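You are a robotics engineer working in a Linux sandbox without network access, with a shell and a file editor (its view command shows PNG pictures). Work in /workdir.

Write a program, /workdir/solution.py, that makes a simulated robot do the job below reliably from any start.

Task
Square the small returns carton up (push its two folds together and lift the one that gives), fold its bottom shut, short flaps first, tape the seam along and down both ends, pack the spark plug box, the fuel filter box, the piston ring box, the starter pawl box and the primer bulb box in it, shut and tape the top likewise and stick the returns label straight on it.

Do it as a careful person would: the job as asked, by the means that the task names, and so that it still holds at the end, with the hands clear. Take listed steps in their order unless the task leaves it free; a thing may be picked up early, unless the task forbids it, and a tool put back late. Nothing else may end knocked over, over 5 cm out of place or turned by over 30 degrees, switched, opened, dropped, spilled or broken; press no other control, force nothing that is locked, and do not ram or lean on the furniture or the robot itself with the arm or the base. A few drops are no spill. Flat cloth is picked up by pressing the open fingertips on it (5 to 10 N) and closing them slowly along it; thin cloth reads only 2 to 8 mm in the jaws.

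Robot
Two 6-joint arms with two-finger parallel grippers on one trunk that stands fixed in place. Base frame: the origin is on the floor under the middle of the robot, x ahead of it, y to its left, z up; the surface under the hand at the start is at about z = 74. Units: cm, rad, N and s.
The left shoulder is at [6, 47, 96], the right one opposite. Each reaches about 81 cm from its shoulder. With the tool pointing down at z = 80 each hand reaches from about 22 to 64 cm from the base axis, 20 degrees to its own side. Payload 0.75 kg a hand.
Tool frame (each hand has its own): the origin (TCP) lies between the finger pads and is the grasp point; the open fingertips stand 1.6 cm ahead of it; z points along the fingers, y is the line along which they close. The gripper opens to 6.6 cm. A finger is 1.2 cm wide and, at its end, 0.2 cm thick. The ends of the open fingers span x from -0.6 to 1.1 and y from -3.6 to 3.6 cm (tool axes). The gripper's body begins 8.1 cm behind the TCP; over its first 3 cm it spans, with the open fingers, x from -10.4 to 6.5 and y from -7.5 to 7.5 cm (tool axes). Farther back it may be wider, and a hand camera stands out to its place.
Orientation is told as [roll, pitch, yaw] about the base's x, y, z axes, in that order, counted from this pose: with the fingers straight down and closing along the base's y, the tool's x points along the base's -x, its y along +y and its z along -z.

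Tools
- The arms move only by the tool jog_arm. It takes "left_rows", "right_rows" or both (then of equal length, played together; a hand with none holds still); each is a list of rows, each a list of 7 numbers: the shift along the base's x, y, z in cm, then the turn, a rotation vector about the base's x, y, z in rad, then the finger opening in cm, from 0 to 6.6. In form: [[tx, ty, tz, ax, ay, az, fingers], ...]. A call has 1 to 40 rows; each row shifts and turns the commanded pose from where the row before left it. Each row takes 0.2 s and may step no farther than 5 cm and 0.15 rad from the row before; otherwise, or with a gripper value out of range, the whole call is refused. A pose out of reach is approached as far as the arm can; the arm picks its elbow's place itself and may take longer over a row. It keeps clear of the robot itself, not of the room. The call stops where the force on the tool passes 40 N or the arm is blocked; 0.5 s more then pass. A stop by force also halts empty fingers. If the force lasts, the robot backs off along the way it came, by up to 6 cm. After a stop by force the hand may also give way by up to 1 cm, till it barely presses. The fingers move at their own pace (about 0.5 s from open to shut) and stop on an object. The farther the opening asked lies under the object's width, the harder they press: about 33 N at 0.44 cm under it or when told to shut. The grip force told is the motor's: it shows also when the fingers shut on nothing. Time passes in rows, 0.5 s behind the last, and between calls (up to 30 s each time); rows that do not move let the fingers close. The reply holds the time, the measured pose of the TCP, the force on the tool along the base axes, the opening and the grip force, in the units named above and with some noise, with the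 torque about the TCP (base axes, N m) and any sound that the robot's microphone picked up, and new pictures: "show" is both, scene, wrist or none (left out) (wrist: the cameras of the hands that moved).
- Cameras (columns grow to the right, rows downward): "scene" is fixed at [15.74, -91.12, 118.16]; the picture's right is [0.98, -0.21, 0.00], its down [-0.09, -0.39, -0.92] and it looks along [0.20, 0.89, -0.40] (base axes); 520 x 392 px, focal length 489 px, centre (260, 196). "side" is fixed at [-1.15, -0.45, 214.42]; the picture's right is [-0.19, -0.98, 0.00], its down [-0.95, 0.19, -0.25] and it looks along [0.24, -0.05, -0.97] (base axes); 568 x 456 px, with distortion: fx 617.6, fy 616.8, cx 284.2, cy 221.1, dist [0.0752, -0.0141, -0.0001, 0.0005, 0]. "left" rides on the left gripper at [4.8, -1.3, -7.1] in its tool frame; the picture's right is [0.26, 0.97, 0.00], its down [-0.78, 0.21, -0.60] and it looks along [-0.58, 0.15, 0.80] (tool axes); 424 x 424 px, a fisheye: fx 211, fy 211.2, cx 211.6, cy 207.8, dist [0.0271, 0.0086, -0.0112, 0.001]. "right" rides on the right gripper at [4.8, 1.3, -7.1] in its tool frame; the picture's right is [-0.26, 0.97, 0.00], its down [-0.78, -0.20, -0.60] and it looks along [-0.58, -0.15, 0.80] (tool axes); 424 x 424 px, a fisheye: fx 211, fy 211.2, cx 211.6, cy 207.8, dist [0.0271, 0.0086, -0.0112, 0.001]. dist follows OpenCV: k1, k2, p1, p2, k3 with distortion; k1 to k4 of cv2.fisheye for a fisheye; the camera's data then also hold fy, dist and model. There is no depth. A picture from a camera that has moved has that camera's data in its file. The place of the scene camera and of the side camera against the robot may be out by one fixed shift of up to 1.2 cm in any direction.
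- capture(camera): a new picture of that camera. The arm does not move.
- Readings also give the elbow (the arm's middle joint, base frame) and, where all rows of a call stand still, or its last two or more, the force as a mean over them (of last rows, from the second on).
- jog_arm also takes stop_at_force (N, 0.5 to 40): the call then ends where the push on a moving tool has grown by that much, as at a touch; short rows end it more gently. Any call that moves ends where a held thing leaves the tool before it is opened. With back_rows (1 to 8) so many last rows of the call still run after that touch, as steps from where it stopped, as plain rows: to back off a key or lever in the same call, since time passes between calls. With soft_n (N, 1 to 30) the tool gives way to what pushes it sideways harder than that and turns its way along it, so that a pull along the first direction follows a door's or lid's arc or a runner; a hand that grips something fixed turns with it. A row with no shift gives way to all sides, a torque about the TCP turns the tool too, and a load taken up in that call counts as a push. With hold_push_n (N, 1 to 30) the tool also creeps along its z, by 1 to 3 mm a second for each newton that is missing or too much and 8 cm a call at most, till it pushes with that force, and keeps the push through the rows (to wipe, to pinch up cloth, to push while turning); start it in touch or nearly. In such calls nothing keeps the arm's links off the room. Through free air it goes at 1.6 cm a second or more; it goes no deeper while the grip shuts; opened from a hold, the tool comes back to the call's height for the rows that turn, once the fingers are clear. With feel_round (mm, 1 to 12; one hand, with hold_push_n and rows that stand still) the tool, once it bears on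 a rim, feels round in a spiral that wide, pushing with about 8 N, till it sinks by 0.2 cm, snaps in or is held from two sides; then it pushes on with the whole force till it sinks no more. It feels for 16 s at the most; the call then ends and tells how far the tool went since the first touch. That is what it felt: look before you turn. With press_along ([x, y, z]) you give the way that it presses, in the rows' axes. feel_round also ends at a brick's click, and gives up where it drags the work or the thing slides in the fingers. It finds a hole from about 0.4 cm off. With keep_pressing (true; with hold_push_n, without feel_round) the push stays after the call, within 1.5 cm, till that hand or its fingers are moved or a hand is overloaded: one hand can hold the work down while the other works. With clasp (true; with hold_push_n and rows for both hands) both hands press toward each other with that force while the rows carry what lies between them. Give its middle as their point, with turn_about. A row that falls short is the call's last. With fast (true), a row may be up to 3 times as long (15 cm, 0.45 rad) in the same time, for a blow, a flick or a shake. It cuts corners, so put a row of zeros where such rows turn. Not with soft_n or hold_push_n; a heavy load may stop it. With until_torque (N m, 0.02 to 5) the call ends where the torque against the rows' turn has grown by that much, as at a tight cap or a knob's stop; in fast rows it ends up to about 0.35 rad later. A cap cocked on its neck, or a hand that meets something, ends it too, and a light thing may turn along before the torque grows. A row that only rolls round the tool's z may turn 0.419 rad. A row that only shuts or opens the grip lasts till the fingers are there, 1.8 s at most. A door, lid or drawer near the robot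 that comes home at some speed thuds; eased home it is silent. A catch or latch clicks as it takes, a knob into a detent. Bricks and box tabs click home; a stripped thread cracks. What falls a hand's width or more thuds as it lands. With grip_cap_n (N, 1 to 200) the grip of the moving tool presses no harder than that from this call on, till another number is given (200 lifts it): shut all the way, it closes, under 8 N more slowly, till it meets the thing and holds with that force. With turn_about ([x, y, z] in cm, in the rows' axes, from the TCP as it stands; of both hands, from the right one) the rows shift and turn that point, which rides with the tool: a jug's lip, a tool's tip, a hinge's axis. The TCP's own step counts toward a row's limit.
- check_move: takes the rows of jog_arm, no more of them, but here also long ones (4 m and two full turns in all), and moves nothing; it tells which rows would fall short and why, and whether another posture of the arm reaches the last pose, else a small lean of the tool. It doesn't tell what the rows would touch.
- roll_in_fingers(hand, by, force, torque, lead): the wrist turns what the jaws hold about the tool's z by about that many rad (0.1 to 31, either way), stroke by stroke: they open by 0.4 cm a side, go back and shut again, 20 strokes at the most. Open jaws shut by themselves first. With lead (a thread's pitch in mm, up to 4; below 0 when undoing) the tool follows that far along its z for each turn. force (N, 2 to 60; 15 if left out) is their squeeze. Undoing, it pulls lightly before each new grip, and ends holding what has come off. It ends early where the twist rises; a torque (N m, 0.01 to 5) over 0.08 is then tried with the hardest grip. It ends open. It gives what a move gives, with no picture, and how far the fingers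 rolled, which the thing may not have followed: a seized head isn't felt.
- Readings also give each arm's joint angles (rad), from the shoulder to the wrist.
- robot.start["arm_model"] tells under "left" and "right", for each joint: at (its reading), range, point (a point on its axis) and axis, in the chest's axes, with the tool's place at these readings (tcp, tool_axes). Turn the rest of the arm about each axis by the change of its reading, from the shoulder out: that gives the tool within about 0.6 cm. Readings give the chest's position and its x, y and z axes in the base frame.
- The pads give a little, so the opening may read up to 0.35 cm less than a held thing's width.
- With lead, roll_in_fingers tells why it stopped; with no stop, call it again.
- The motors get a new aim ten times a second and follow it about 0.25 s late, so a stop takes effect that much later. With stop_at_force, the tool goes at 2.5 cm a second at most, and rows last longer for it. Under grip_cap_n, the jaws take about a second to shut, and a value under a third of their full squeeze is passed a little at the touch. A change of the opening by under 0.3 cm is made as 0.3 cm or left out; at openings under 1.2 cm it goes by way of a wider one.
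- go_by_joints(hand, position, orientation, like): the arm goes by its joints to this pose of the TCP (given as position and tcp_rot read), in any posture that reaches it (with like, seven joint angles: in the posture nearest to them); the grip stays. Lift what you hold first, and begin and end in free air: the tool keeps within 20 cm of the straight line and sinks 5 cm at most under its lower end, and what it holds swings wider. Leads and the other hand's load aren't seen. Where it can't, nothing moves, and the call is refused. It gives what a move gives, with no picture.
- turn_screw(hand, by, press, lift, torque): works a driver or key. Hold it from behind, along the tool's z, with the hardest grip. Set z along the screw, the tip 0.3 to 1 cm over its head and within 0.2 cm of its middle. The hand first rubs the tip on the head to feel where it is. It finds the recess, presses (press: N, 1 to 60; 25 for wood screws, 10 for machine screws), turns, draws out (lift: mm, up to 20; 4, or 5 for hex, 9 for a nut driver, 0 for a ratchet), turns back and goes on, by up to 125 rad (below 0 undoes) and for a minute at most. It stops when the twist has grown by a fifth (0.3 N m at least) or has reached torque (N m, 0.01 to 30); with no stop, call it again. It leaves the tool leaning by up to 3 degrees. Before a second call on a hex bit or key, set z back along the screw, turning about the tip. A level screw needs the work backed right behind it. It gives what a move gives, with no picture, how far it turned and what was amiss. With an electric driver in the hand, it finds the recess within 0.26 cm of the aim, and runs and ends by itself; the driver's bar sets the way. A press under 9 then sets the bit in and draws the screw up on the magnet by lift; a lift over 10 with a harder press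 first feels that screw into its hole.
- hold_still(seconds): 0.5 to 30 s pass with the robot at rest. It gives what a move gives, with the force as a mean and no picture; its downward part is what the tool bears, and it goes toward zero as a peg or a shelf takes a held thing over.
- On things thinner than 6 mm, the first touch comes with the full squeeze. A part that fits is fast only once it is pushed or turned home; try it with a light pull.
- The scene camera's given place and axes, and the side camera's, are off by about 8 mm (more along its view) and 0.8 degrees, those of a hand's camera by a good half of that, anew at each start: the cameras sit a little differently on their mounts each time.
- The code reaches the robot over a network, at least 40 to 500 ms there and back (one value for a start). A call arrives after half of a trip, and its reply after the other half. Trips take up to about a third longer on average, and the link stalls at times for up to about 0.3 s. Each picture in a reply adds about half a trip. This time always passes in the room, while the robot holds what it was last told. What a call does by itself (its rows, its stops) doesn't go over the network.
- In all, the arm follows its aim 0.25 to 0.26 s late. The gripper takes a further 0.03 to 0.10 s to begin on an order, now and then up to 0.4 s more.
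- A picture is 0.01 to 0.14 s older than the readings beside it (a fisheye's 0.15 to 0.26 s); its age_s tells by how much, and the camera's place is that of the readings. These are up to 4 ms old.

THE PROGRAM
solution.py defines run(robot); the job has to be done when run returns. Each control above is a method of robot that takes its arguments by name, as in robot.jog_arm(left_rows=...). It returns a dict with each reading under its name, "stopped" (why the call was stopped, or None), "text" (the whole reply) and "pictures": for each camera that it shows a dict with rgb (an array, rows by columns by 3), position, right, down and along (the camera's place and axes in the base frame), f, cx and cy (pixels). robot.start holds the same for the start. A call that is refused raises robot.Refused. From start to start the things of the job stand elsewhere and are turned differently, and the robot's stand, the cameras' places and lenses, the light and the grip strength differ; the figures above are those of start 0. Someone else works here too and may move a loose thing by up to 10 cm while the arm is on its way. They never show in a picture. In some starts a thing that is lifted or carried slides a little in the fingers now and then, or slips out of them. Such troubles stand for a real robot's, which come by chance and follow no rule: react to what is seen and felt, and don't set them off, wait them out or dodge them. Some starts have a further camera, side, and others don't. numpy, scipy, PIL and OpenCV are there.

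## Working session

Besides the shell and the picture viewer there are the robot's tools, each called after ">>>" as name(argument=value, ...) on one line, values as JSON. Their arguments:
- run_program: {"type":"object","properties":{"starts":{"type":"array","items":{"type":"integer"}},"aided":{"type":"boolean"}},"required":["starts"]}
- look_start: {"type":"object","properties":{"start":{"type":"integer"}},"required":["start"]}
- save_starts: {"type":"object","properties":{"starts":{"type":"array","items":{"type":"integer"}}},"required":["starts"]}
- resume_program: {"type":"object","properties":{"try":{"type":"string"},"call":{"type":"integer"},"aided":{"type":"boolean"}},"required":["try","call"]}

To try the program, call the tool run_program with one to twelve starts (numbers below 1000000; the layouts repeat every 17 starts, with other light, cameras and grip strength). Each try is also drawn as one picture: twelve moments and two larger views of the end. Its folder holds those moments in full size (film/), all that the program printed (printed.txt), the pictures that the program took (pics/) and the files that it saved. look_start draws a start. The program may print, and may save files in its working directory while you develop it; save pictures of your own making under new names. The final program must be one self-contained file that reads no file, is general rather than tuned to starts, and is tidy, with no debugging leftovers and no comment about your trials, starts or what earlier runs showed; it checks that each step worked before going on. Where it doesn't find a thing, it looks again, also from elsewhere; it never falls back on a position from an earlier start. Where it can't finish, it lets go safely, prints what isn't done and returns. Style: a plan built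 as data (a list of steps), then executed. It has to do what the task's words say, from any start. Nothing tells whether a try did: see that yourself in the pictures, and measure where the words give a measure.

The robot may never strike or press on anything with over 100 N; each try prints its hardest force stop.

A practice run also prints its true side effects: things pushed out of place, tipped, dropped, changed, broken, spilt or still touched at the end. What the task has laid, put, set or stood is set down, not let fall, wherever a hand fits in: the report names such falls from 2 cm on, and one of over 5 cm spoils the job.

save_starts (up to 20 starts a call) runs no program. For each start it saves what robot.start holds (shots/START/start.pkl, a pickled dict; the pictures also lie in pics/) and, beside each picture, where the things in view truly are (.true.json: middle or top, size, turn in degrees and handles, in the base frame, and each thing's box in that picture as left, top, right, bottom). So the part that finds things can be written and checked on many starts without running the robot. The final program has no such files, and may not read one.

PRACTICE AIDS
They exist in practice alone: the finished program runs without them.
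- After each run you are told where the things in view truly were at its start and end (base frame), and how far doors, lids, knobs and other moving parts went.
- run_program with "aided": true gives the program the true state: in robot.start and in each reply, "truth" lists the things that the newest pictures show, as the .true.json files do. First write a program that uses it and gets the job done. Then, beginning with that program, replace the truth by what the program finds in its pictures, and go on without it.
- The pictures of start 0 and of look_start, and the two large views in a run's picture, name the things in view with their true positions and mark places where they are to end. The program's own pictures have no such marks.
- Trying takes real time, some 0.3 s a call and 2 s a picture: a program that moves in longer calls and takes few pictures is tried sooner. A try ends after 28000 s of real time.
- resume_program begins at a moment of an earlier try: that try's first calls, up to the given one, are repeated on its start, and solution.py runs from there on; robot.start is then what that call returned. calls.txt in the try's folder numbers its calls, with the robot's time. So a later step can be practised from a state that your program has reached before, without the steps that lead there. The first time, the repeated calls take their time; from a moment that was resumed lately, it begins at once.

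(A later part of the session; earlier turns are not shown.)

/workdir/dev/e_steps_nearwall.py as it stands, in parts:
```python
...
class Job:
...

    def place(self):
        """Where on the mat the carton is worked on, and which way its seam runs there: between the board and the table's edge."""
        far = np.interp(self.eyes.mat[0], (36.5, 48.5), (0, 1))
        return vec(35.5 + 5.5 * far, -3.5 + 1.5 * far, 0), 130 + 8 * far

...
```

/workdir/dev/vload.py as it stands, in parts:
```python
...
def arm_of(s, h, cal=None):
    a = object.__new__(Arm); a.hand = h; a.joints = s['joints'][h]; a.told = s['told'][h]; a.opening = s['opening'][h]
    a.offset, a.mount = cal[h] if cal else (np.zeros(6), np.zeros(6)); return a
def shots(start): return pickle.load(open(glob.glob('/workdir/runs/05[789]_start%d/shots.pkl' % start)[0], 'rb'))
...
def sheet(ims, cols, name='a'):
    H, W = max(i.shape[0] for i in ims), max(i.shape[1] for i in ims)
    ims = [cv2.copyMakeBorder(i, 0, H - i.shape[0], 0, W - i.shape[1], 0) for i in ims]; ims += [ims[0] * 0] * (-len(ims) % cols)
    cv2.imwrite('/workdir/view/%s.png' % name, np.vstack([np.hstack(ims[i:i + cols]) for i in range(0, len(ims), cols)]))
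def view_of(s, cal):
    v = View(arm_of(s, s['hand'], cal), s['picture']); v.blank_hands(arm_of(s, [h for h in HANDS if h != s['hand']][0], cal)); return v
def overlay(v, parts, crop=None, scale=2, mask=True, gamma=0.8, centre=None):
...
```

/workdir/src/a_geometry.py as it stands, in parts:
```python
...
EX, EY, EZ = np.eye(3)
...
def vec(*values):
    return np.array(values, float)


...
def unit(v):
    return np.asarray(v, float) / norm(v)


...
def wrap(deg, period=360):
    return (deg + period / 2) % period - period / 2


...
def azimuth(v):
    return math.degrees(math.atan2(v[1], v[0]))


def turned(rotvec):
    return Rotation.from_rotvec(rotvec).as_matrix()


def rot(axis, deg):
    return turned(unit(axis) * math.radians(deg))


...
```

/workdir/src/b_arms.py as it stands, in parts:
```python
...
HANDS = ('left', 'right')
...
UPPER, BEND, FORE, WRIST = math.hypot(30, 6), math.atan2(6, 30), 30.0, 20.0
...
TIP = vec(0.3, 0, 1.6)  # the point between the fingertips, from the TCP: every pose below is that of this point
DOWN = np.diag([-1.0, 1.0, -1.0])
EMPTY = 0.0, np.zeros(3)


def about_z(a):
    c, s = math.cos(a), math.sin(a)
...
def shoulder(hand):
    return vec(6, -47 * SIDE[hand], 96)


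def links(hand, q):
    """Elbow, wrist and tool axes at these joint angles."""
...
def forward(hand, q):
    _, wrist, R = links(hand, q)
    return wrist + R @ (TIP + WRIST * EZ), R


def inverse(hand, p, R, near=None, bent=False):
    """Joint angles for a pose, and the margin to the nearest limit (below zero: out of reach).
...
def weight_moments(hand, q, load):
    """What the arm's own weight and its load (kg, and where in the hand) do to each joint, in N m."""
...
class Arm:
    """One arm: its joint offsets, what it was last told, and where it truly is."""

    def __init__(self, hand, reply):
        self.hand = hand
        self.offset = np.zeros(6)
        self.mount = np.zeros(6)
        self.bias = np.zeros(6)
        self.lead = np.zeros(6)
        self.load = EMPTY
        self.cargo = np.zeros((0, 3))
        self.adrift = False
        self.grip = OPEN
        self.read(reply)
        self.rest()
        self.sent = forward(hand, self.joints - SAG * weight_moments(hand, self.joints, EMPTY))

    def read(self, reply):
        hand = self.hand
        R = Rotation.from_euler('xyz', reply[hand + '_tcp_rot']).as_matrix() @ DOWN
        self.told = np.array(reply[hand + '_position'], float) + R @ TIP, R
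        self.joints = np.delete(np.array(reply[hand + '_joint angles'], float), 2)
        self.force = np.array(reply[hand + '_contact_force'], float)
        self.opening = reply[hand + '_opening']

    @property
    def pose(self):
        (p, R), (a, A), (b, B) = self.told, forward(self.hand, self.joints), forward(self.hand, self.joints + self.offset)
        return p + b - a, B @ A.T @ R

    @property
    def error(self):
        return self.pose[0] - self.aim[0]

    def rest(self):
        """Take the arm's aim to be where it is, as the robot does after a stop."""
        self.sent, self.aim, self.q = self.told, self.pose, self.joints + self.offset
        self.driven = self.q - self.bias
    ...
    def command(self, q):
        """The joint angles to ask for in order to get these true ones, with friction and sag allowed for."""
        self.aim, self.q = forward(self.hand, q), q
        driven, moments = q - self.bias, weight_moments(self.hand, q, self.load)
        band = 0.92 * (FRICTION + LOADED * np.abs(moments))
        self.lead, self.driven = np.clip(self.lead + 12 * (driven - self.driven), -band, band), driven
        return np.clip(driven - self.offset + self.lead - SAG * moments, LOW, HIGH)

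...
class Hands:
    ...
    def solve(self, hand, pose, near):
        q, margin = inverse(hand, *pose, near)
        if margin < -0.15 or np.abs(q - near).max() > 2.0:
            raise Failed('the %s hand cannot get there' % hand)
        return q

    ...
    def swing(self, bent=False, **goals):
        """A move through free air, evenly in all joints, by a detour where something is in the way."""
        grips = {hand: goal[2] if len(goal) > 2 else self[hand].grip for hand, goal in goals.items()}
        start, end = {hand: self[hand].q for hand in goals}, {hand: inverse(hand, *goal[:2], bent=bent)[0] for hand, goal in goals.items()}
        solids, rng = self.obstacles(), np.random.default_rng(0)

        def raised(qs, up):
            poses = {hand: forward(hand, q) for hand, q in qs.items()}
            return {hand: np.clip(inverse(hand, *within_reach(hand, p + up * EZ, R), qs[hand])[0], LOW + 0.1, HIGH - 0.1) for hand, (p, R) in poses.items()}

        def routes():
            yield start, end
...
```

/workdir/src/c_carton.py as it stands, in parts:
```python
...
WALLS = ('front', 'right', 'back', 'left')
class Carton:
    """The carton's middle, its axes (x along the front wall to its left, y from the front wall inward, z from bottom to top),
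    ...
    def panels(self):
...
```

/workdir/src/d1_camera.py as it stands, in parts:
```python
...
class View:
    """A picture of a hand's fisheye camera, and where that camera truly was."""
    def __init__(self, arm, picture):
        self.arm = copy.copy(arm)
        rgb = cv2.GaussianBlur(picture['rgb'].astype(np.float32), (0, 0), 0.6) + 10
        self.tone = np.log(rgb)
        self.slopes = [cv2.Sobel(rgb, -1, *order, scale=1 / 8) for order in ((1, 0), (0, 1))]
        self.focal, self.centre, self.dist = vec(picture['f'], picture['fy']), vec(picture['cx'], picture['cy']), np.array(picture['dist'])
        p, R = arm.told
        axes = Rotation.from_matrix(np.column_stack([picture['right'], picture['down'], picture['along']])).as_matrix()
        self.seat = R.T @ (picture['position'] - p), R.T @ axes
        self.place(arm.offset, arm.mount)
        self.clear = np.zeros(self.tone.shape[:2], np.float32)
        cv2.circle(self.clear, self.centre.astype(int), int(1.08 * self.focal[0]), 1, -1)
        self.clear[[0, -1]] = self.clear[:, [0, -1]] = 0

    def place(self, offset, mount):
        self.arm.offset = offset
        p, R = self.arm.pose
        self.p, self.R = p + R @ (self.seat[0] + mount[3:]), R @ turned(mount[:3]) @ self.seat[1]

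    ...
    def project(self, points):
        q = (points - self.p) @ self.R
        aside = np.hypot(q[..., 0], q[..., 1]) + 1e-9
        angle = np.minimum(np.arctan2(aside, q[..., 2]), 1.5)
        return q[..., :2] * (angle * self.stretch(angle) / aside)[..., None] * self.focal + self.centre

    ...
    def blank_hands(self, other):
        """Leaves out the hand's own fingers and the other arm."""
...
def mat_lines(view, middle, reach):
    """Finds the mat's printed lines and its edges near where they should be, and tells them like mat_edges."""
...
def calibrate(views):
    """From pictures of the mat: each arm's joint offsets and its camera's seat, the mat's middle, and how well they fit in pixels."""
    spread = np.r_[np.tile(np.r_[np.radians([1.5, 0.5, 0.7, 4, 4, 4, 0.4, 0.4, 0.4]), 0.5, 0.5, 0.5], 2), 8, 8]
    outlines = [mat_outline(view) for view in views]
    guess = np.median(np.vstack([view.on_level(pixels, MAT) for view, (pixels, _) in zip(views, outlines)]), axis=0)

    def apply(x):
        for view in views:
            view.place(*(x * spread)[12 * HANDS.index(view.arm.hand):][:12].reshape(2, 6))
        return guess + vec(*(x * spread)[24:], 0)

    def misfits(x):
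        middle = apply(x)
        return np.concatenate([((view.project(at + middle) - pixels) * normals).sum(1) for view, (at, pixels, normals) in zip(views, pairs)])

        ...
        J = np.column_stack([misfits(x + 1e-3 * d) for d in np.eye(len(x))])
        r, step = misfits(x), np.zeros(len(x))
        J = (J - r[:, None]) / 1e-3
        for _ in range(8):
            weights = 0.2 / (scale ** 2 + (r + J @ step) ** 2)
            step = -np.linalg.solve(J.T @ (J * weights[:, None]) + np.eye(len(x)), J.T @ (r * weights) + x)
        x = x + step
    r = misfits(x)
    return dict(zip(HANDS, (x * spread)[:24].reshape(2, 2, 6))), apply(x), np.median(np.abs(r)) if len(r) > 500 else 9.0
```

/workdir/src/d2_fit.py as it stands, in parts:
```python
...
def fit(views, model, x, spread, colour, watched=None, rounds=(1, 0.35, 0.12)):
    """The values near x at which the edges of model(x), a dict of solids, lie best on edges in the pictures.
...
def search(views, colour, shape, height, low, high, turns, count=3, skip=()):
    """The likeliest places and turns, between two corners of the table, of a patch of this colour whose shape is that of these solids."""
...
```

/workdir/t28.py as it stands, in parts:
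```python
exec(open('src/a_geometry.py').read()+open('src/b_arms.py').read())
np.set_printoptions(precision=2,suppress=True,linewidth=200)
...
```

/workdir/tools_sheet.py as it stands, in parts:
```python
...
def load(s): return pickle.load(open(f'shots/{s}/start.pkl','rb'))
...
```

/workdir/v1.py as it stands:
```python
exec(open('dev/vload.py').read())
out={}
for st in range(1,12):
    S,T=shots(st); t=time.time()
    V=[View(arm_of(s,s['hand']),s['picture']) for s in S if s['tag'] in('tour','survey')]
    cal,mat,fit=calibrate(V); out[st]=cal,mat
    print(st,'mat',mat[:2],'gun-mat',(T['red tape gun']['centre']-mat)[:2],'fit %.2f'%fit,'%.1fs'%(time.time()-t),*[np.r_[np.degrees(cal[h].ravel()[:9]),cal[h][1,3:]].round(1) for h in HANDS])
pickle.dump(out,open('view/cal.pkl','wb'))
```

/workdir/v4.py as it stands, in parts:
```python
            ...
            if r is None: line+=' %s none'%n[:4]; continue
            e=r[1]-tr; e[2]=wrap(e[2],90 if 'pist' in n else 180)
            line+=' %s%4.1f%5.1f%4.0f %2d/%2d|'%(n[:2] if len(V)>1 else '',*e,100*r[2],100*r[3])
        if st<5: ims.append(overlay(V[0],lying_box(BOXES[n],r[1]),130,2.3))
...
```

View /workdir/view/a.png

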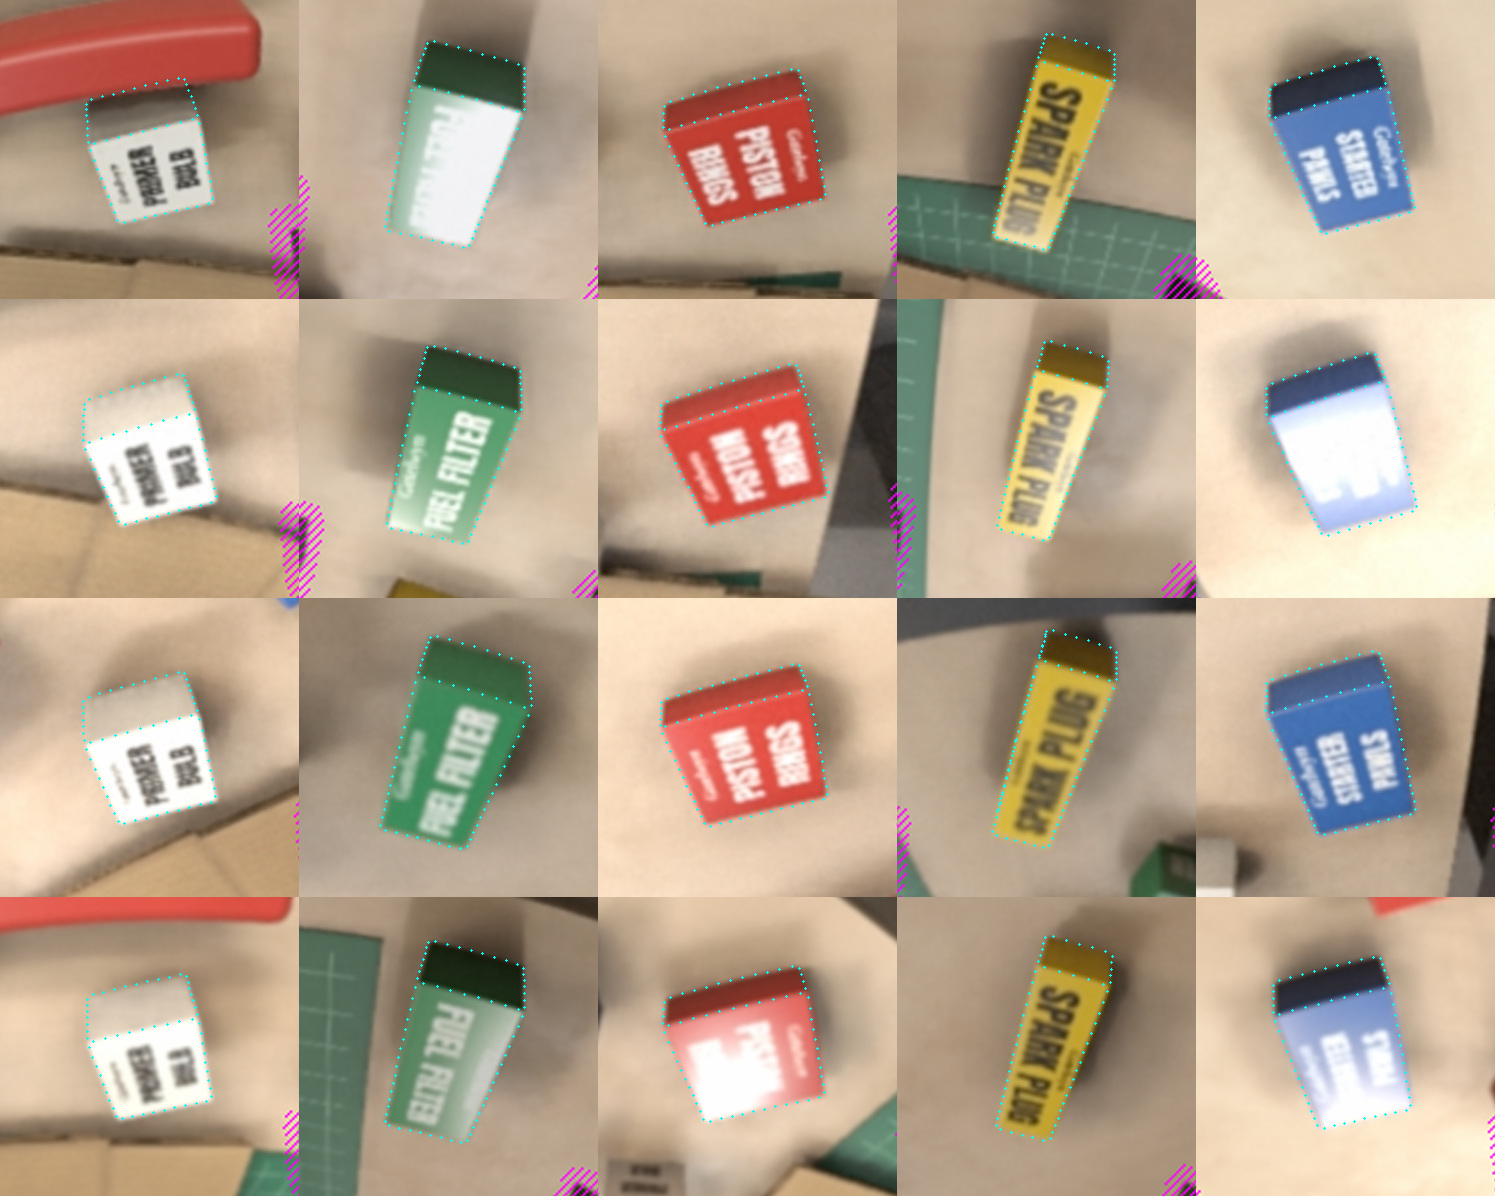

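```bash
cd /workdir && cat > v5.py <<'E'
exec(open('dev/vload.py').read())
C=pickle.load(open('view/cal.pkl','rb'))
names='o1 o2 o3 o4 o5 o6 mrx mry mrz mx my mz bx by bz tx ty lu lf g2 g3 g5 f'.split()
pr=np.r_[np.radians([1.5,.7,.7,4,4,4,.4,.4,.4]),.5,.5,.5, .5,.5,.5, np.radians([.4,.4]), .3,.3, np.radians([.05,.05,.3]),.005]
show=np.array([57.3]*9+[1]*6+[57.3]*2+[1,1]+[57.3]*3+[100])
def place(v,x):
    h=v.arm.hand; m=v.mom
    off=x[:6]+vec(0,x[19]*m[1],x[20]*m[2],0,x[21]*m[4],0)
    v.place(off,x[6:12]); e,w,_=links(h,v.arm.joints); s=shoulder(h)
    B=turned(vec(x[15],x[16],0))
    v.p=s+B@(v.p-s+x[17]*unit(e-s)+x[18]*unit(w-e))+x[12:15]; v.R=B@v.R; v.focal=v.f0*(1+x[22])
sets={'base':list(range(12)),'+xy':list(range(14)),'+xyz':list(range(15)),'+xyz,tilt':list(range(17)),'+xyz,len':list(range(15))+[17,18],'+xyz,sag':list(range(15))+[19,20,21],'+xyz,f':list(range(15))+[22],'all':list(range(23))}
for st in range(1,12):
    S,T=shots(st); cal,mat=C[st]; true=np.round(T['red tape gun']['centre']-vec(11.4,-32.1,2.7),1)
    for h in HANDS:
        V=[view_of(s,cal) for s in S if s['tag'] in('tour','survey') and s['hand']==h]
        for v in V: v.mom=weight_moments(h,v.arm.joints,EMPTY); v.f0=v.focal
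        pairs=[mat_lines(v,mat,.5) for v in V]; out=[]
        for k,idx in sets.items():
            def res(u):
                x=np.zeros(23); x[idx]=u*pr[idx]
                for v in V: place(v,x)
                return np.r_[np.concatenate([((v.project(a+true)-p)*n).sum(1) for v,(a,p,n) in zip(V,pairs)])/.3,u*2]
            r=least_squares(res,np.r_[cal[h].ravel(),np.zeros(11)][idx]/pr[idx],loss='soft_l1',max_nfev=12); out.append(r.cost/len(r.fun))
            if k==sys.argv[1]: X=r.x*pr[idx]*show[idx]
        print(st,h[0],len(r.fun),np.array(out),' '.join('%.1f'%v for v in X[:12]),'|',X[12:])
E
python v5.py '+xyz'
```

```text
1 l 718 [0.75 0.35 0.28 0.25 0.27 0.27 0.28 0.22] 0.8 0.1 -0.4 -2.7 2.0 2.4 -0.4 -0.6 -0.0 -0.1 0.4 0.1 | [ 0.5  -0.18 -0.26]
1 r 518 [0.5  0.25 0.24 0.24 0.24 0.24 0.24 0.23] -0.4 -0.1 0.1 0.9 -1.4 -1.0 -0.3 -0.7 -0.0 -0.3 0.0 0.5 | [-0.54  0.02  0.13]
2 l 851 [0.95 0.4  0.39 0.37 0.36 0.39 0.39 0.34] -0.4 -0.0 -0.1 0.7 -1.4 -1.8 0.2 -0.5 -0.0 0.4 0.0 -0.9 | [-0.61 -0.16 -0.07]
2 r 645 [0.51 0.33 0.29 0.25 0.29 0.29 0.28 0.23] 0.3 0.2 0.1 -1.0 -2.0 2.2 -0.2 -0.2 0.0 -0.4 0.1 0.4 | [-0.46  0.11  0.32]
3 l 628 [0.65 0.45 0.45 0.44 0.44 0.44 0.45 0.42] 0.3 0.1 -0.4 -1.0 1.4 1.7 0.6 0.2 0.0 0.1 0.1 0.4 | [ 0.33 -0.1  -0.09]
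3 r 452 [0.38 0.36 0.32 0.28 0.32 0.32 0.32 0.26] -0.2 0.2 0.1 -0.0 -0.2 -0.4 -0.2 -0.6 -0.0 -0.4 0.0 0.6 | [-0.11  0.11  0.2 ]
4 l 693 [0.8  0.22 0.22 0.21 0.21 0.2  0.21 0.17] 0.4 -0.0 0.1 -0.9 -1.5 0.7 0.0 -0.2 -0.0 0.2 0.3 -0.3 | [-0.55  0.09  0.05]
4 r 601 [0.53 0.34 0.34 0.34 0.32 0.33 0.34 0.32] 0.1 0.1 -0.3 -0.3 -0.5 -1.2 0.4 -0.1 -0.0 0.2 0.2 0.3 | [-0.33 -0.02 -0.06]
5 l 1008 [1.26 0.46 0.46 0.39 0.29 0.44 0.46 0.46] -0.5 -0.2 0.2 1.7 -2.1 -3.8 0.1 -0.5 0.0 1.1 0.2 -1.0 | [-0.68  0.17  0.03]
5 r 771 [0.67 0.44 0.42 0.34 0.34 0.36 0.39 0.24] 1.8 0.5 -0.4 -5.7 0.5 -2.1 -0.1 0.1 0.0 0.2 -0.2 0.2 | [ 0.28  0.4  -0.19]
6 l 892 [0.73 0.38 0.38 0.36 0.34 0.34 0.38 0.31] -0.1 -0.2 0.1 0.7 0.7 1.2 0.2 -0.1 -0.0 0.2 0.4 0.0 | [0.38 0.28 0.1 ]
6 r 908 [0.91 0.8  0.78 0.76 0.77 0.77 0.78 0.74] 0.6 -0.3 -0.0 -1.9 1.4 -2.2 0.1 -0.4 -0.1 -0.9 0.0 1.0 | [ 0.39  0.05 -0.22]
7 l 1367 [1.07 0.5  0.44 0.39 0.4  0.37 0.43 0.26] -0.2 0.1 0.5 0.3 -2.9 0.7 -0.1 0.3 -0.0 0.8 -0.1 0.0 | [-0.75 -0.02  0.31]
7 r 961 [0.45 0.33 0.33 0.31 0.32 0.32 0.32 0.3 ] 0.7 0.1 -0.3 -2.1 -0.6 -0.6 0.2 -0.7 -0.0 -0.0 0.4 -0.2 | [-0.31  0.08 -0.06]
8 l 658 [0.93 0.63 0.58 0.35 0.55 0.57 0.56 0.31] -0.5 -0.5 -0.2 1.2 2.5 2.7 -0.4 -0.7 -0.0 0.1 0.1 -0.3 | [ 0.49 -0.07 -0.29]
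8 r 570 [1.59 0.93 0.93 0.92 0.88 0.93 0.9  0.88] 0.3 0.1 -0.4 -0.3 -2.0 -0.7 0.0 0.3 -0.0 -0.2 0.0 0.7 | [-0.75 -0.06 -0.03]
9 l 665 [0.54 0.4  0.37 0.37 0.36 0.36 0.36 0.34] -0.7 -0.1 0.4 2.3 -0.3 0.7 -0.1 0.2 -0.0 -0.5 0.7 1.6 | [-0.    0.33  0.2 ]
9 r 547 [0.78 0.67 0.64 0.61 0.63 0.62 0.63 0.58] 1.5 0.1 -0.2 -4.9 0.2 -5.3 -0.2 0.6 -0.0 -0.1 0.6 0.1 | [-0.05  0.42 -0.2 ]
10 l 555 [1.38 0.64 0.6  0.54 0.5  0.42 0.56 0.41] -0.5 0.1 0.1 1.8 -2.5 0.0 -0.3 0.2 -0.0 0.2 -0.3 0.5 | [-0.77 -0.15  0.24]
10 r 588 [0.65 0.46 0.43 0.32 0.43 0.42 0.42 0.3 ] -0.1 0.2 -0.1 -0.0 -1.7 -4.6 -0.3 0.0 -0.0 -0.1 -0.4 0.8 | [-0.4   0.06  0.23]
11 l 710 [0.49 0.48 0.47 0.38 0.46 0.46 0.47 0.36] 0.3 -0.1 -0.0 -1.1 0.6 1.8 0.1 -0.4 -0.0 0.3 0.1 0.1 | [-0.02 -0.06 -0.13]
11 r 527 [1.49 0.88 0.86 0.85 0.83 0.85 0.84 0.79] 0.3 0.1 0.3 -0.6 -2.9 -1.2 0.1 0.1 0.0 -0.5 -0.3 0.2 | [-0.8  -0.08  0.16]
```

```bash
cd /workdir && python - <<'E'
s=open('src/b_arms.py').read()
s=s.replace('''        self.offset = np.zeros(6)
        self.mount = np.zeros(6)
        self.bias''','''        self.calibrate(np.zeros(len(FLAWS)))
        self.bias''')
s=s.replace('''EMPTY = 0.0, np.zeros(3)
''','''EMPTY = 0.0, np.zeros(3)
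# How far an arm's build is likely to be off: its joints' zeros, its camera's turn and place, its foot's tilt and place, its links' lengths.
FLAWS = np.r_[np.radians([1.2, 0.5, 0.5, 4, 4, 4]), np.radians([0.4] * 3), [0.5] * 3, np.radians([0.3] * 2), 0.5, 0.3, 0.3, 0.15, 0.15]
''')
s=s.replace('''    """One arm: its joint offsets, what''','''    """One arm: its flaws, what''')
s=s.replace('''    @property
    def pose(self):
        (p, R), (a, A), (b, B) = self.told, forward(self.hand, self.joints), forward(self.hand, self.joints + self.offset)
        return p + b - a, B @ A.T @ R
''','''    def calibrate(self, flaws):
        self.offset, self.mount, tilt, self.foot, self.longer = np.split(flaws, (6, 12, 14, 17))
        self.tilt = turned((*tilt, 0))

    def pose_at(self, q):
        """The hand's true pose at these true joint angles."""
        top, (elbow, wrist, R) = shoulder(self.hand), links(self.hand, q)
        reach = (elbow - top) * (1 + self.longer[0] / UPPER) + (wrist - elbow) * (1 + self.longer[1] / FORE) + R @ (TIP + WRIST * EZ)
        return top + self.foot + self.tilt @ reach, self.tilt @ R

    def joints_for(self, p, R, near=None, bent=False):
        q = inverse(self.hand, p, R, near, bent)[0]
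        return inverse(self.hand, p + forward(self.hand, q)[0] - self.pose_at(q)[0], self.tilt.T @ R, near, bent)

    @property
    def pose(self):
        (p, R), (a, A), (b, B) = self.told, forward(self.hand, self.joints), self.pose_at(self.joints + self.offset)
        return p + b - a, B @ A.T @ R
''')
s=s.replace("self.aim, self.q = forward(self.hand, q), q","self.aim, self.q = self.pose_at(q), q")
s=s.replace("q, margin = inverse(hand, *pose, near)\n","q, margin = self[hand].joints_for(*pose, near)\n")
s=s.replace("{hand: inverse(hand, *goal[:2], bent=bent)[0] for hand, goal in goals.items()}","{hand: self[hand].joints_for(*goal[:2], bent=bent)[0] for hand, goal in goals.items()}")
open('src/b_arms.py','w').write(s)
s=open('src/d1_camera.py').read()
s=s.replace("        self.place(arm.offset, arm.mount)\n","        self.place()\n")
s=s.replace('''    def place(self, offset, mount):
        self.arm.offset = offset
        p, R = self.arm.pose
''','''    def place(self):
        (p, R), mount = self.arm.pose, self.arm.mount
''')
s=s.replace("each arm's joint offsets and its camera's seat,","each arm's flaws,")
s=s.replace("    spread = np.r_[np.tile(np.r_[np.radians([1.5, 0.5, 0.7, 4, 4, 4, 0.4, 0.4, 0.4]), 0.5, 0.5, 0.5], 2), 8, 8]\n","    spread = np.r_[FLAWS, FLAWS, 8, 8]\n")
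s=s.replace('''        for view in views:
            view.place(*(x * spread)[12 * HANDS.index(view.arm.hand):][:12].reshape(2, 6))
        return guess + vec(*(x * spread)[24:], 0)

    def misfits(x):
        middle = apply(x)
''','''        flaws = dict(zip(HANDS, (x * spread)[:-2].reshape(2, -1)))
        for view in views:
            view.arm.calibrate(flaws[view.arm.hand])
            view.place()
        return flaws, guess + vec(*(x * spread)[-2:], 0)

    def misfits(x):
        middle = apply(x)[1]
''')
s=s.replace("        middle = apply(x)\n        pairs","        middle = apply(x)[1]\n        pairs")
s=s.replace("return dict(zip(HANDS, (x * spread)[:24].reshape(2, 2, 6))), apply(x), np","return *apply(x), np")
open('src/d1_camera.py','w').write(s)
s=open('dev/vload.py').read()
s=s.replace("a.offset, a.mount = cal[h] if cal else (np.zeros(6), np.zeros(6))","a.calibrate(cal[h] if cal else FLAWS * 0)")
open('dev/vload.py','w').write(s)
s=open('v1.py').read()
s=s.replace("*[np.r_[np.degrees(cal[h].ravel()[:9]),cal[h][1,3:]].round(1) for h in HANDS]","*[np.r_[np.degrees(cal[h][12:14]),cal[h][14:]].round(1) for h in HANDS]")
open('v1.py','w').write(s)
s=open('v4.py').read()
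s=s.replace("e=r[1]-tr;","e=r[1]-tr+vec(*(g-mat)[:2],0)-vec(11.4,-32.1,0);").replace("%2d/%2d|'%(n[:2] if len(V)>1 else '',*e,100*r[2],100*r[3])","%2d|'%(n[:2] if len(V)>1 else '',*e,100*r[2])")
open('v4.py','w').write(s)
E
python v1.py; python v4.py
```

```text
1 mat [41.98  6.15] gun-mat [ 11.42 -32.25] fit 0.10 1.4s [ 0.2  0.2  0.5 -0.1 -0.1 -0.1  0. ] [ 0.2 -0.  -0.5  0.1  0.  -0.  -0. ]
2 mat [47.55  1.01] gun-mat [ 10.85 -32.11] fit 0.14 1.5s [-0.1  0.2  0.  -0.1  0.  -0.1 -0. ] [-0.  -0.2 -0.   0.1  0.1 -0.  -0. ]
3 mat [36.87  6.02] gun-mat [ 11.53 -32.12] fit 0.15 1.5s [ 0.   0.   0.2 -0.1 -0.  -0.   0. ] [-0.  -0.2 -0.2  0.1  0.1 -0.1 -0. ]
4 mat [42.44  5.99] gun-mat [ 10.96 -32.09] fit 0.12 1.6s [ 0.  -0.  -0.1  0.   0.1 -0.   0. ] [-0.1  0.   0.1 -0.  -0.  -0.   0.1]
5 mat [47.35  0.77] gun-mat [ 11.05 -31.87] fit 0.17 1.4s [ 0.1  0.1 -0.4 -0.2  0.2 -0.2 -0.1] [-0.3 -0.   0.4  0.2 -0.1  0.1  0.1]
6 mat [41.55  5.82] gun-mat [ 11.85 -31.92] fit 0.14 1.4s [ 0.1  0.1  0.   0.1  0.1  0.  -0.1] [-0.2  0.  -0.1 -0.  -0.1 -0.  -0. ]
7 mat [37.58  1.  ] gun-mat [ 10.82 -32.1 ] fit 0.13 1.3s [ 0.1 -0.2 -0.3 -0.   0.4 -0.1  0.1] [-0.   0.1  0.3  0.   0.   0.   0.1]
8 mat [42.09  5.96] gun-mat [ 11.31 -32.06] fit 0.15 1.2s [-0.3  0.3  0.7 -0.  -0.1 -0.1  0.1] [-0.   0.2 -0.7  0.1  0.  -0.1 -0. ]
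9 mat [47.03  0.66] gun-mat [ 11.37 -31.76] fit 0.17 1.3s [-0.1 -0.   0.1 -0.   0.1 -0.  -0.1] [-0.1  0.1 -0.1  0.  -0.1  0.   0.1]
10 mat [47.66  1.03] gun-mat [ 10.74 -32.13] fit 0.17 1.3s [-0.1 -0.2 -0.1 -0.1 -0.  -0.1 -0.2] [-0.  -0.4  0.1  0.1  0.1 -0.  -0. ]
11 mat [47.36  1.03] gun-mat [ 11.04 -32.13] fit 0.17 1.3s [-0.1  0.3  0.5  0.  -0.  -0.  -0. ] [-0.  -0.  -0.5 -0.   0.2 -0.1  0. ]
1  pr 0.0  0.0   1 48| -0.0  0.1  -0 53| fu 0.1 -0.1   0 58|  0.0 -0.1  -1 59| pi 0.0  0.0   0 72|  0.0  0.0   0 75| sp 0.0  0.0   0 74|  0.1  1.0   0 48| st 0.2 -0.1  -1 63|  0.1 -0.1  -0 79| 3.5s
2  pr-0.0 -0.1  -1 49| -0.0  0.0  -1 62| fu-0.1 -0.1   1 67| -0.0 -0.1  -0 68| pi-0.0 -0.1   0 64|  0.0 -0.0   1 71| sp-0.0 -0.0   1 61| -0.1 -0.0  -0 60| st-0.0 -0.0  -1 61| -0.1 -0.1  -0 66| 3.5s
3  pr 0.0  0.0   1 63| -0.1  0.0  -0 54| fu-0.0 -0.1   0 55| -0.1 -0.0   0 63| pi 0.1  0.0   0 63| -0.1 -0.0   0 72| sp-0.0  0.0  -0 64| -0.0 -0.0  -0 66| st 0.1 -0.1  -0 49| -0.1  0.0   0 72| 3.4s
4  pr 0.0  0.0  -0 48| -0.0 -0.0  -0 55| fu-0.0  0.0   0 69|  0.0 -0.0   0 63| pi 0.0 -0.0   1 53|  0.0 -0.0   1 60| sp-0.0  0.0   0 50| -0.0  0.0  -0 70| st-0.0 -0.0   1 71|  0.0 -0.1  -0 54| 3.4s
5  pr 0.0 -0.0  -0 50| -0.0 -0.0  -0 53| fu-0.0 -0.0   0 60| -0.5  0.8  15 23| pi-0.1 -0.1  -1 69| -0.0 -0.0  -1 72| sp 0.0  0.0  -0 59|  0.0  0.1   0 76| st-0.1 -0.1  -1 65| -0.2 -0.1  -1 67| 3.4s
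6  pr 0.1  0.1   1 50|  0.1  0.1   0 56| fu 0.0  0.0  -0 64|  0.0  0.1  -1 67| pi 0.0 -0.0   1 73| -0.1 -0.0   0 67| sp 0.1 -0.0   0 53|  0.3  0.1   1 74| st 0.0  0.1   0 64|  0.0  0.0   0 71| 3.4s
7  pr 0.0  0.1 -89 59| -0.0 -0.0   1 63| fu-0.1  0.0   0 72| -1.9 -0.4   1 25| pi 0.0 -0.0  -0 50|  0.0  0.0   1 52| sp 0.0  0.1  -0 57|  0.1  0.1   0 68| st 0.0 -0.0   0 63|  0.1 -0.1   1 65| 3.3s
8  pr 0.1  0.0   1 58|  0.1  0.1   1 50| fu-0.1  0.1   1 59| -0.1  0.0   1 68| pi 0.0  0.1   0 68|  0.1  0.0  -0 78| sp-0.0 -0.0  -0 72| -0.1  0.0  -0 68| st-0.0  0.1  -1 66|  0.1  0.1   0 75| 3.2s
9  pr-0.0  0.1  -0 45|  0.0  0.0   1 56| fu-0.0 -0.0   1 56|  0.2  1.4   2 24| pi-0.0 -0.0   0 65|  0.1  0.1   1 66| sp-0.1  0.0   0 49|  0.0  0.1   0 65| st 0.0  0.0  -2 55|  0.0  0.1  -0 66| 3.3s
10  pr 0.0 -0.0  -0 54|  0.1 -0.1   1 59| fu-0.1  0.0  -1 79|  0.2 -0.2   1 67| pi-0.1  0.1   0 71| -0.1  0.1   1 71| sp-0.0 -0.1   1 62|  0.2 -0.3   1 67| st-0.0 -0.0  -1 51| -0.0  0.1  -0 69| 3.4s
11  pr 0.0  0.0   1 56| -0.1 -0.0   1 59| fu-0.0  0.0   1 52| -0.1 -0.0   1 60| pi 0.1  0.0   0 62|  0.1 -0.0  -1 67| sp-0.1 -0.0   1 57| -0.1  0.0  -0 71| st 0.0  0.1   0 61|  0.0  0.1  -1 73| 3.3s
```

```bash
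cd /workdir && for r in 049 050 051 056; do echo $r; grep CARTON runs/${r}_start0/printed.txt | cut -c1-135; grep -n "capture" runs/${r}_start0/calls.txt | grep left | head -3;  ls runs/${r}_start0/pics/*left.png | sed 's/.*pics.//;s/_left.png//' | tr '\n' ' '; done
```

```text
049
   CARTON#4 [44.3 -4.3 74.8] x az 84.4 el 0.1 z [100 -10   0] angle 2.0  fit 0.10 
   CARTON#14 [39.7 -0.3 74.8] x az 91.1 el 0.0 z [100   2   0] angle 2.0  fit 0.07 
   CARTON#26 [40.  -1.4 80.2] x az 91.3 el 0.9 z [100   2   0] angle 46.7  fit 0.07 
   CARTON#31 [39.8  1.1 84. ] x az 91.1 el 10.1 z [100   2   1] angle 103.6  fit 0.13 
   CARTON#41 [40.9  1.9 86.8] x az 79.8 el -0.0 z [   0    0 -100] angle 71.5  fit 0.06 
   CARTON#54 [38.3  2.7 86.8] x az 63.5 el 0.0 z [   0    0 -100] angle 95.4  fit 0.07 
   CARTON#69 [38.3  2.9 86.8] x az 62.9 el -0.0 z [   0    0 -100] angle 89.8 rb92 lb93 fit 0.07 
   CARTON#82 [39.3  2.7 86.8] x az 121.2 el 0.0 z [   0    0 -100] angle 87.4 rb91 lb92 fit 0.07 
   CARTON#95 [39.   2.8 86.8] x az 120.7 el 0.1 z [   0    0 -100] angle 87.4 fb48 rb91 bb53 lb92 fit 0.06 
   CARTON#163 [38.9  2.6 86.8] x az 48.1 el -0.1 z [   0    0 -100] angle 87.6 fb90 rb91 bb90 lb92 fit 0.05 
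   CARTON#175 [38.4  3.2 86.8] x az -46.4 el -0.0 z [   0    0 -100] angle 87.6 fb90 rb91 bb90 lb92 fit 0.06 
   CARTON#187 [38.7  3.  86.8] x az -57.5 el -0.1 z [   0    0 -100] angle 87.6 fb90 rb91 bb90 lb92 fit 0.07 
   CARTON#255 [39.2  2.9 86.8] x az -87.6 el -0.1 z [   0    0 -100] angle 87.6 fb90 rb91 bb90 lb92 fit 0.06 
   CARTON#269 [38.1  2.6 79.4] x az -91.4 el -0.0 z [  0   0 100] angle 87.6 fb90 ft1 rb90 bb90 bt0 lb90 fit 0.06 
   CARTON#282 [39.3  3.  79.4] x az -57.5 el -0.0 z [  0   0 100] angle 87.6 fb90 ft1 rb90 bb90 bt0 lb90 fit 0.07 
000 001 013 027 033 045 062 080 094 109 184 196 208 216 280 295 308 050
   CARTON#296 [38.7  2.5 79.4] x az -58.1 el -0.0 z [  0   0 100] angle 87.6 fb90 ft-22 rb90 bb90 bt-26 lb90 fit 0.08 
   CARTON#322 [38.7  2.5 79.4] x az -58.1 el -0.0 z [  0   0 100] angle 87.6 fb90 ft-22 rb90 bb90 bt-26 lb90 fit 0.08 
   CARTON#349 [38.7  2.5 79.4] x az -58.0 el -0.0 z [  0   0 100] angle 87.6 fb90 ft-22 rb90 bb90 bt-26 lb90 fit 0.06 
   CARTON#372 [38.7  2.5 79.4] x az -58.0 el -0.0 z [  0   0 100] angle 87.6 fb90 ft-22 rb90 bb90 bt-26 lb90 fit 0.06 
   CARTON#393 [38.7  2.5 79.4] x az -58.0 el -0.0 z [  0   0 100] angle 87.6 fb90 ft-22 rb90 bb90 bt-26 lb90 fit 0.06 
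   CARTON#416 [39.   2.  79.4] x az -57.7 el -0.0 z [  0   0 100] angle 87.6 fb90 ft-22 rb90 bb90 bt-26 lb90 fit 0.08 
329 356 384 407 428 451 051
   CARTON#431 [38.6  2.5 79.4] x az -58.2 el -0.0 z [  0   0 100] angle 87.6 fb90 ft-22 rb89 rt85 bb90 bt-26 lb90 lt89 fit 0.07 
   CARTON#442 [38.4  2.7 79.4] x az -58.5 el 0.0 z [  0   0 100] angle 87.6 fb90 ft-22 rb89 rt92 bb90 bt-26 lb90 lt90 fit 0.06 
   CARTON#457 [38.1  2.6 79.4] x az -57.5 el 0.0 z [  0   0 100] angle 87.6 fb90 ft51 rb89 rt92 bb90 bt51 lb89 lt90 fit 0.08 
   CARTON#522 [38.7  2.7 79.4] x az -133.9 el 0.0 z [  0   0 100] angle 87.5 fb90 ft90 rb89 rt92 bb90 bt90 lb89 lt90 fit 0.08 
   CARTON#534 [38.7  2.8 79.4] x az 147.7 el 0.0 z [  0   0 100] angle 87.5 fb90 ft90 rb89 rt92 bb90 bt90 lb89 lt90 fit 0.09 
   CARTON#546 [39.   2.5 79.4] x az 134.4 el -0.0 z [  0   0 100] angle 87.5 fb90 ft90 rb89 rt92 bb90 bt90 lb89 lt90 fit 0.07 
   CARTON#558 [38.8  2.9 79.4] x az 126.4 el -0.0 z [  0   0 100] angle 87.5 fb90 ft90 rb89 rt92 bb90 bt90 lb89 lt90 fit 0.06 
472 484 500 566 578 590 602 056
   CARTON#640 [39.1  2.3 79.4] x az 126.9 el -0.0 z [  0   0 100] angle 87.5 fb90 ft90 rb89 rt92 bb90 bt90 lb89 lt90 fit 0.06 
669 677 683 686 690 693 703 707 710 715 718 721 724 727 734 
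```

```bash
cd /workdir && cat >> src/d2_fit.py <<'E'
def best_fit(views, model, starts, spread, colour, enough, watched=None):
    """Fits from one start after the other, till enough of the marks find an edge."""
    best = None, -1, 0
    for x in starts:
        best = max(best, fit(views, model, x, spread, colour, watched), key=lambda result: result[1])
        if best[1] > enough:
            break
    return best


def placed(c, x):
    """The carton moved on the table to x: its middle, its turn and, where given, the angle between its walls."""
    moved = copy.copy(c)
    moved.p, moved.R, moved.angle = vec(x[0], x[1], c.p[2]), rot(EZ, x[2]) @ c.R, x[3] if len(x) > 3 else c.angle
    return moved


def folded(c, flap, angle):
    moved = copy.copy(c)
    moved.flaps = {**c.flaps, flap: angle}
    return moved


def find_carton(views, c, flaps):
    """The standing carton near where it is thought to be, with the angles of these flaps, and the share of its edges that are seen."""
    loose = 8 if max(c.flaps.values()) < 45 else 2
    steady = [key for key in c.panels() if key not in flaps]
    starts = [vec(*c.p[:2], 0, c.angle) + d for d in [0] + [s * d for d in np.diag([0, 0, 16, 2 * loose])[2:] for s in (-1, 1)]]
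    x = best_fit(views, lambda x: placed(c, x).panels(), starts, (1.2, 1.2, 7, loose), is_card, 0.38, steady)[0]
    c = placed(c, x)
    for flap in flaps:
        tries = [fit(views, lambda x: folded(c, flap, x[0]).panels(), [c.flaps[flap] + d], [5], is_card, [flap], (1, 0.3)) for d in (0, -12, 12, -24)]
        angle = max(tries, key=lambda result: (result[1] - 0.15) * result[2] - 0.1 * abs(result[0][0] - c.flaps[flap]))[0][0]
        c = folded(c, flap, angle)
    x, support, _ = fit(views, lambda x: placed(c, x).panels(), vec(*c.p[:2], 0, c.angle), (1.2, 1.2, 7, loose), is_card, rounds=(0.15,))
    return placed(c, x), support


E
cat > dev/oldset.py <<'E'
import json,re
st0=pickle.load(open('shots/0/start.pkl','rb'))
CAL0={'left':np.r_[np.radians([-0.9, .1, -.8, 4.25, -.45, 2.3,.12, -.4, -.07]), -.43, .33, .4,np.zeros(7)],'right':np.r_[np.radians([1.3, 0, 0, -3.25, -3.0, 5.05,-.15, -.2, .02]), -.65, -.03, .45,np.zeros(7)]}
SEAT={h:View(Arm(h,st0),{k:np.array(v) if isinstance(v,list) else v for k,v in st0['pictures'][h].items()}).seat for h in HANDS}
def old_view(path,opening=6.6,bent=False):
    h=path.split('_')[-1]; j=json.load(open(path+'.json')); j['rgb']=cv2.imread(path+'.png')[...,::-1]; j['position']=np.array(j['position'])
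    A=Rotation.from_matrix(np.column_stack([j['right'],j['down'],j['along']])).as_matrix(); R=A@SEAT[h][1].T; p=j['position']-R@SEAT[h][0]
    a=object.__new__(Arm); a.hand=h; a.told=p,R; a.joints=inverse(h,p,R,bent=bent)[0]; a.opening=opening; a.calibrate(CAL0[h]); return View(a,j)
def old_pair(run,n,**k):
    V=[old_view('runs/%03d_start0/pics/%03d_%s'%(run,n+i,h),**k) for i,h in enumerate(HANDS)]
    V[0].blank_hands(V[1].arm); V[1].blank_hands(V[0].arm); return V
def old_set():
    for run,ns,skip in ((49,[45,62,80,94,109,184,196,208,216+64,295,308],4),(50,[329,356,384,407,428,451],0),(51,[472,484,500,566,578,590,602],0)):
        L=[l for l in open('runs/%03d_start0/printed.txt'%run) if 'CARTON' in l][skip:]
        for n,l in zip(ns,L):
            p=np.array(re.search(r'\[(.*?)\]',l)[1].split(),float); az=float(re.search(r'az (\S+)',l)[1])
            c=Carton(p,rot(EZ,az-90)@np.column_stack([EY,EX,-EZ]) if p[2]>83 else rot(EZ,az),float(re.search(r'angle (\S+)',l)[1]))
            for w,e,a in re.findall(r' ([frbl])([bt])(-?\d+)',l): c.flaps[[x for x in WALLS if x[0]==w][0],1 if e=='t' else -1]=float(a)
            yield run,n,c,old_pair(run,n)
E
cat > v6.py <<'E'
exec(open('dev/vload.py').read()); exec(open('dev/oldset.py').read())
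rng=np.random.default_rng(1); ims=[]
for run,n,c,V in old_set():
    fl=[(w,c.up) for w in (('left','right') if n in(80,472,484) else ('front','back') if n in (109,500,329) else ())]
    line=''; t=time.time()
    for k in range(3):
        d=rng.uniform(-1,1,4)*(1.5,1.5,14,14 if n<70 else 2); g=placed(c,vec(*c.p[:2],0,c.angle)+d)
        for f in fl: g=folded(g,f,c.flaps[f]+rng.uniform(-10,10))
        r,s=find_carton(V,g,fl)
        line+='%5.1f%5.1f%5.1f%5.1f %2d %s|'%(*(r.p-c.p)[:2],wrap(azimuth(r.seam)-azimuth(c.seam)),r.angle-c.angle,100*s,''.join('%4.0f'%(r.flaps[f]-c.flaps[f]) for f in fl))
    print(run,n,line,'%.1fs'%((time.time()-t)/3))
    if n in (45,80,109,280,329,472): ims+=[overlay(v,r.panels(),200,1.9,centre=r.p+(r.flaps['front',1]<45)*2*EZ*(r.p[2]<83)) for v in V]
sheet(ims,4)
E
python v6.py
```

```text
49 45   0.7 -0.4 -0.9  2.3 39 |  0.5 -0.7 -1.1 -0.1 39 |  0.5 -0.7 -1.2  0.2 39 | 0.2s
49 62   0.4 -0.7 -1.1 -0.1 41 |  0.4 -0.7 -0.9 -0.2 41 |  0.4 -0.7 -1.2  0.1 41 | 0.2s
49 80   0.4 -0.6 -0.8 -0.4 39   -2  -2|  0.4 -0.6 -0.5 -0.9 39   -2  -2|  0.3 -0.5 -0.6 -0.4 39   -2  -3| 0.2s
49 94   0.6 -0.4  1.5 -2.1 36 |  0.5 -0.4  1.2 -1.4 37 |  0.1 -0.6 -0.5  0.8 36 | 0.7s
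49 109   0.2 -0.8 -0.3  2.2 41    1  -2|  0.1 -0.7 -0.3  0.4 41    1  -1|  0.4 -0.5  2.0 -0.4 37   -3   1| 0.2s
49 184   0.7 -0.4 -0.1 -0.8 32 |  0.7 -0.3  0.0 -0.1 33 |  0.3 -0.7 -0.5  0.6 33 | 0.6s
49 196   0.3 -0.7  0.2 -0.8 32 |  0.3 -0.7  0.5 -0.9 32 |  0.3 -0.7  0.7 -1.7 32 | 0.6s
49 208   0.6 -0.6  2.2 -1.1 33 |  0.6 -0.6  1.9 -0.9 33 |  0.6 -0.5  2.4 -1.6 33 | 0.7s
49 280   0.3 -0.5  0.0 -0.8 34 |  0.1 -0.6  0.8 -0.5 34 |  0.3 -0.5 -0.1 -0.4 34 | 0.7s
49 295   0.3 -0.7 -0.9 -0.5 43 |  0.3 -0.7 -0.8 -0.9 43 |  0.4 -0.7 -1.0 -1.0 43 | 0.2s
49 308   0.2 -0.8 -0.6 -0.0 40 |  0.2 -0.7 -0.4  0.5 40 |  0.4 -0.6 -1.5 -1.0 41 | 0.2s
50 329   0.2 -0.7 -0.6  0.5 40    2   0|  0.2 -0.5 -0.6  1.5 39    2   0|  0.2 -0.6 -0.7  1.4 39    2  -1| 0.2s
50 356   0.3 -0.5 -0.3  1.9 38 |  0.2 -0.6 -0.5  1.3 38 |  0.3 -0.7 -0.4  0.7 38 | 0.4s
50 384   0.3 -0.7 -0.9 -0.4 37 |  0.2 -0.7 -0.6  0.3 37 |  0.3 -0.7 -1.2 -1.5 37 | 0.6s
50 407   0.2 -0.5 -0.6  2.0 36 |  0.2 -0.5 -0.9  1.6 36 |  0.2 -0.7 -0.9  0.3 36 | 0.6s
50 428   0.1 -0.8 -0.6  0.3 36 |  0.2 -0.7 -0.6  0.4 37 |  0.2 -0.7 -0.4  1.0 37 | 0.6s
50 451   0.1 -0.5 -1.0  1.4 34 |  0.1 -0.5 -0.6  1.1 34 |  0.1 -0.7 -0.6  1.7 34 | 0.6s
51 472   0.5 -0.2  2.5  3.8 37   -1  -1|  0.1 -0.5 -0.4  1.1 37   -1  -0|  0.5 -0.2  2.6  3.7 37   -1  -1| 0.5s
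51 484  -0.1 -0.6 -0.4 -1.9 37   -1  -0| -0.0 -0.6  0.1 -0.9 39   -2  -1|  0.5 -0.2  2.2  3.1 37   -2  -1| 0.5s
51 500   0.1 -0.6 -0.5  0.2 40    1  -2|  0.1 -0.5 -0.1  1.1 41    0  -1|  0.0 -0.5 -0.7  0.7 40    1  -2| 0.2s
51 566   0.2 -0.8 -0.3  0.1 37 |  0.3 -0.7  0.0  0.5 36 |  0.2 -0.7  0.1  0.4 36 | 0.4s
51 578   0.5 -0.7 -0.5 -0.6 36 |  0.6 -0.7 -0.1 -0.1 36 |  0.6 -0.7 -0.5 -1.0 36 | 0.5s
51 590   0.2 -0.6 -0.9 -1.8 31 |  0.2 -0.6 -1.3 -2.5 31 |  0.3 -0.7 -0.8 -0.7 31 | 0.5s
51 602   0.4 -0.5  1.5  1.3 32 |  0.5 -0.5  1.9  2.6 33 |  0.3 -0.7 -0.6 -1.3 32 | 0.5s
```

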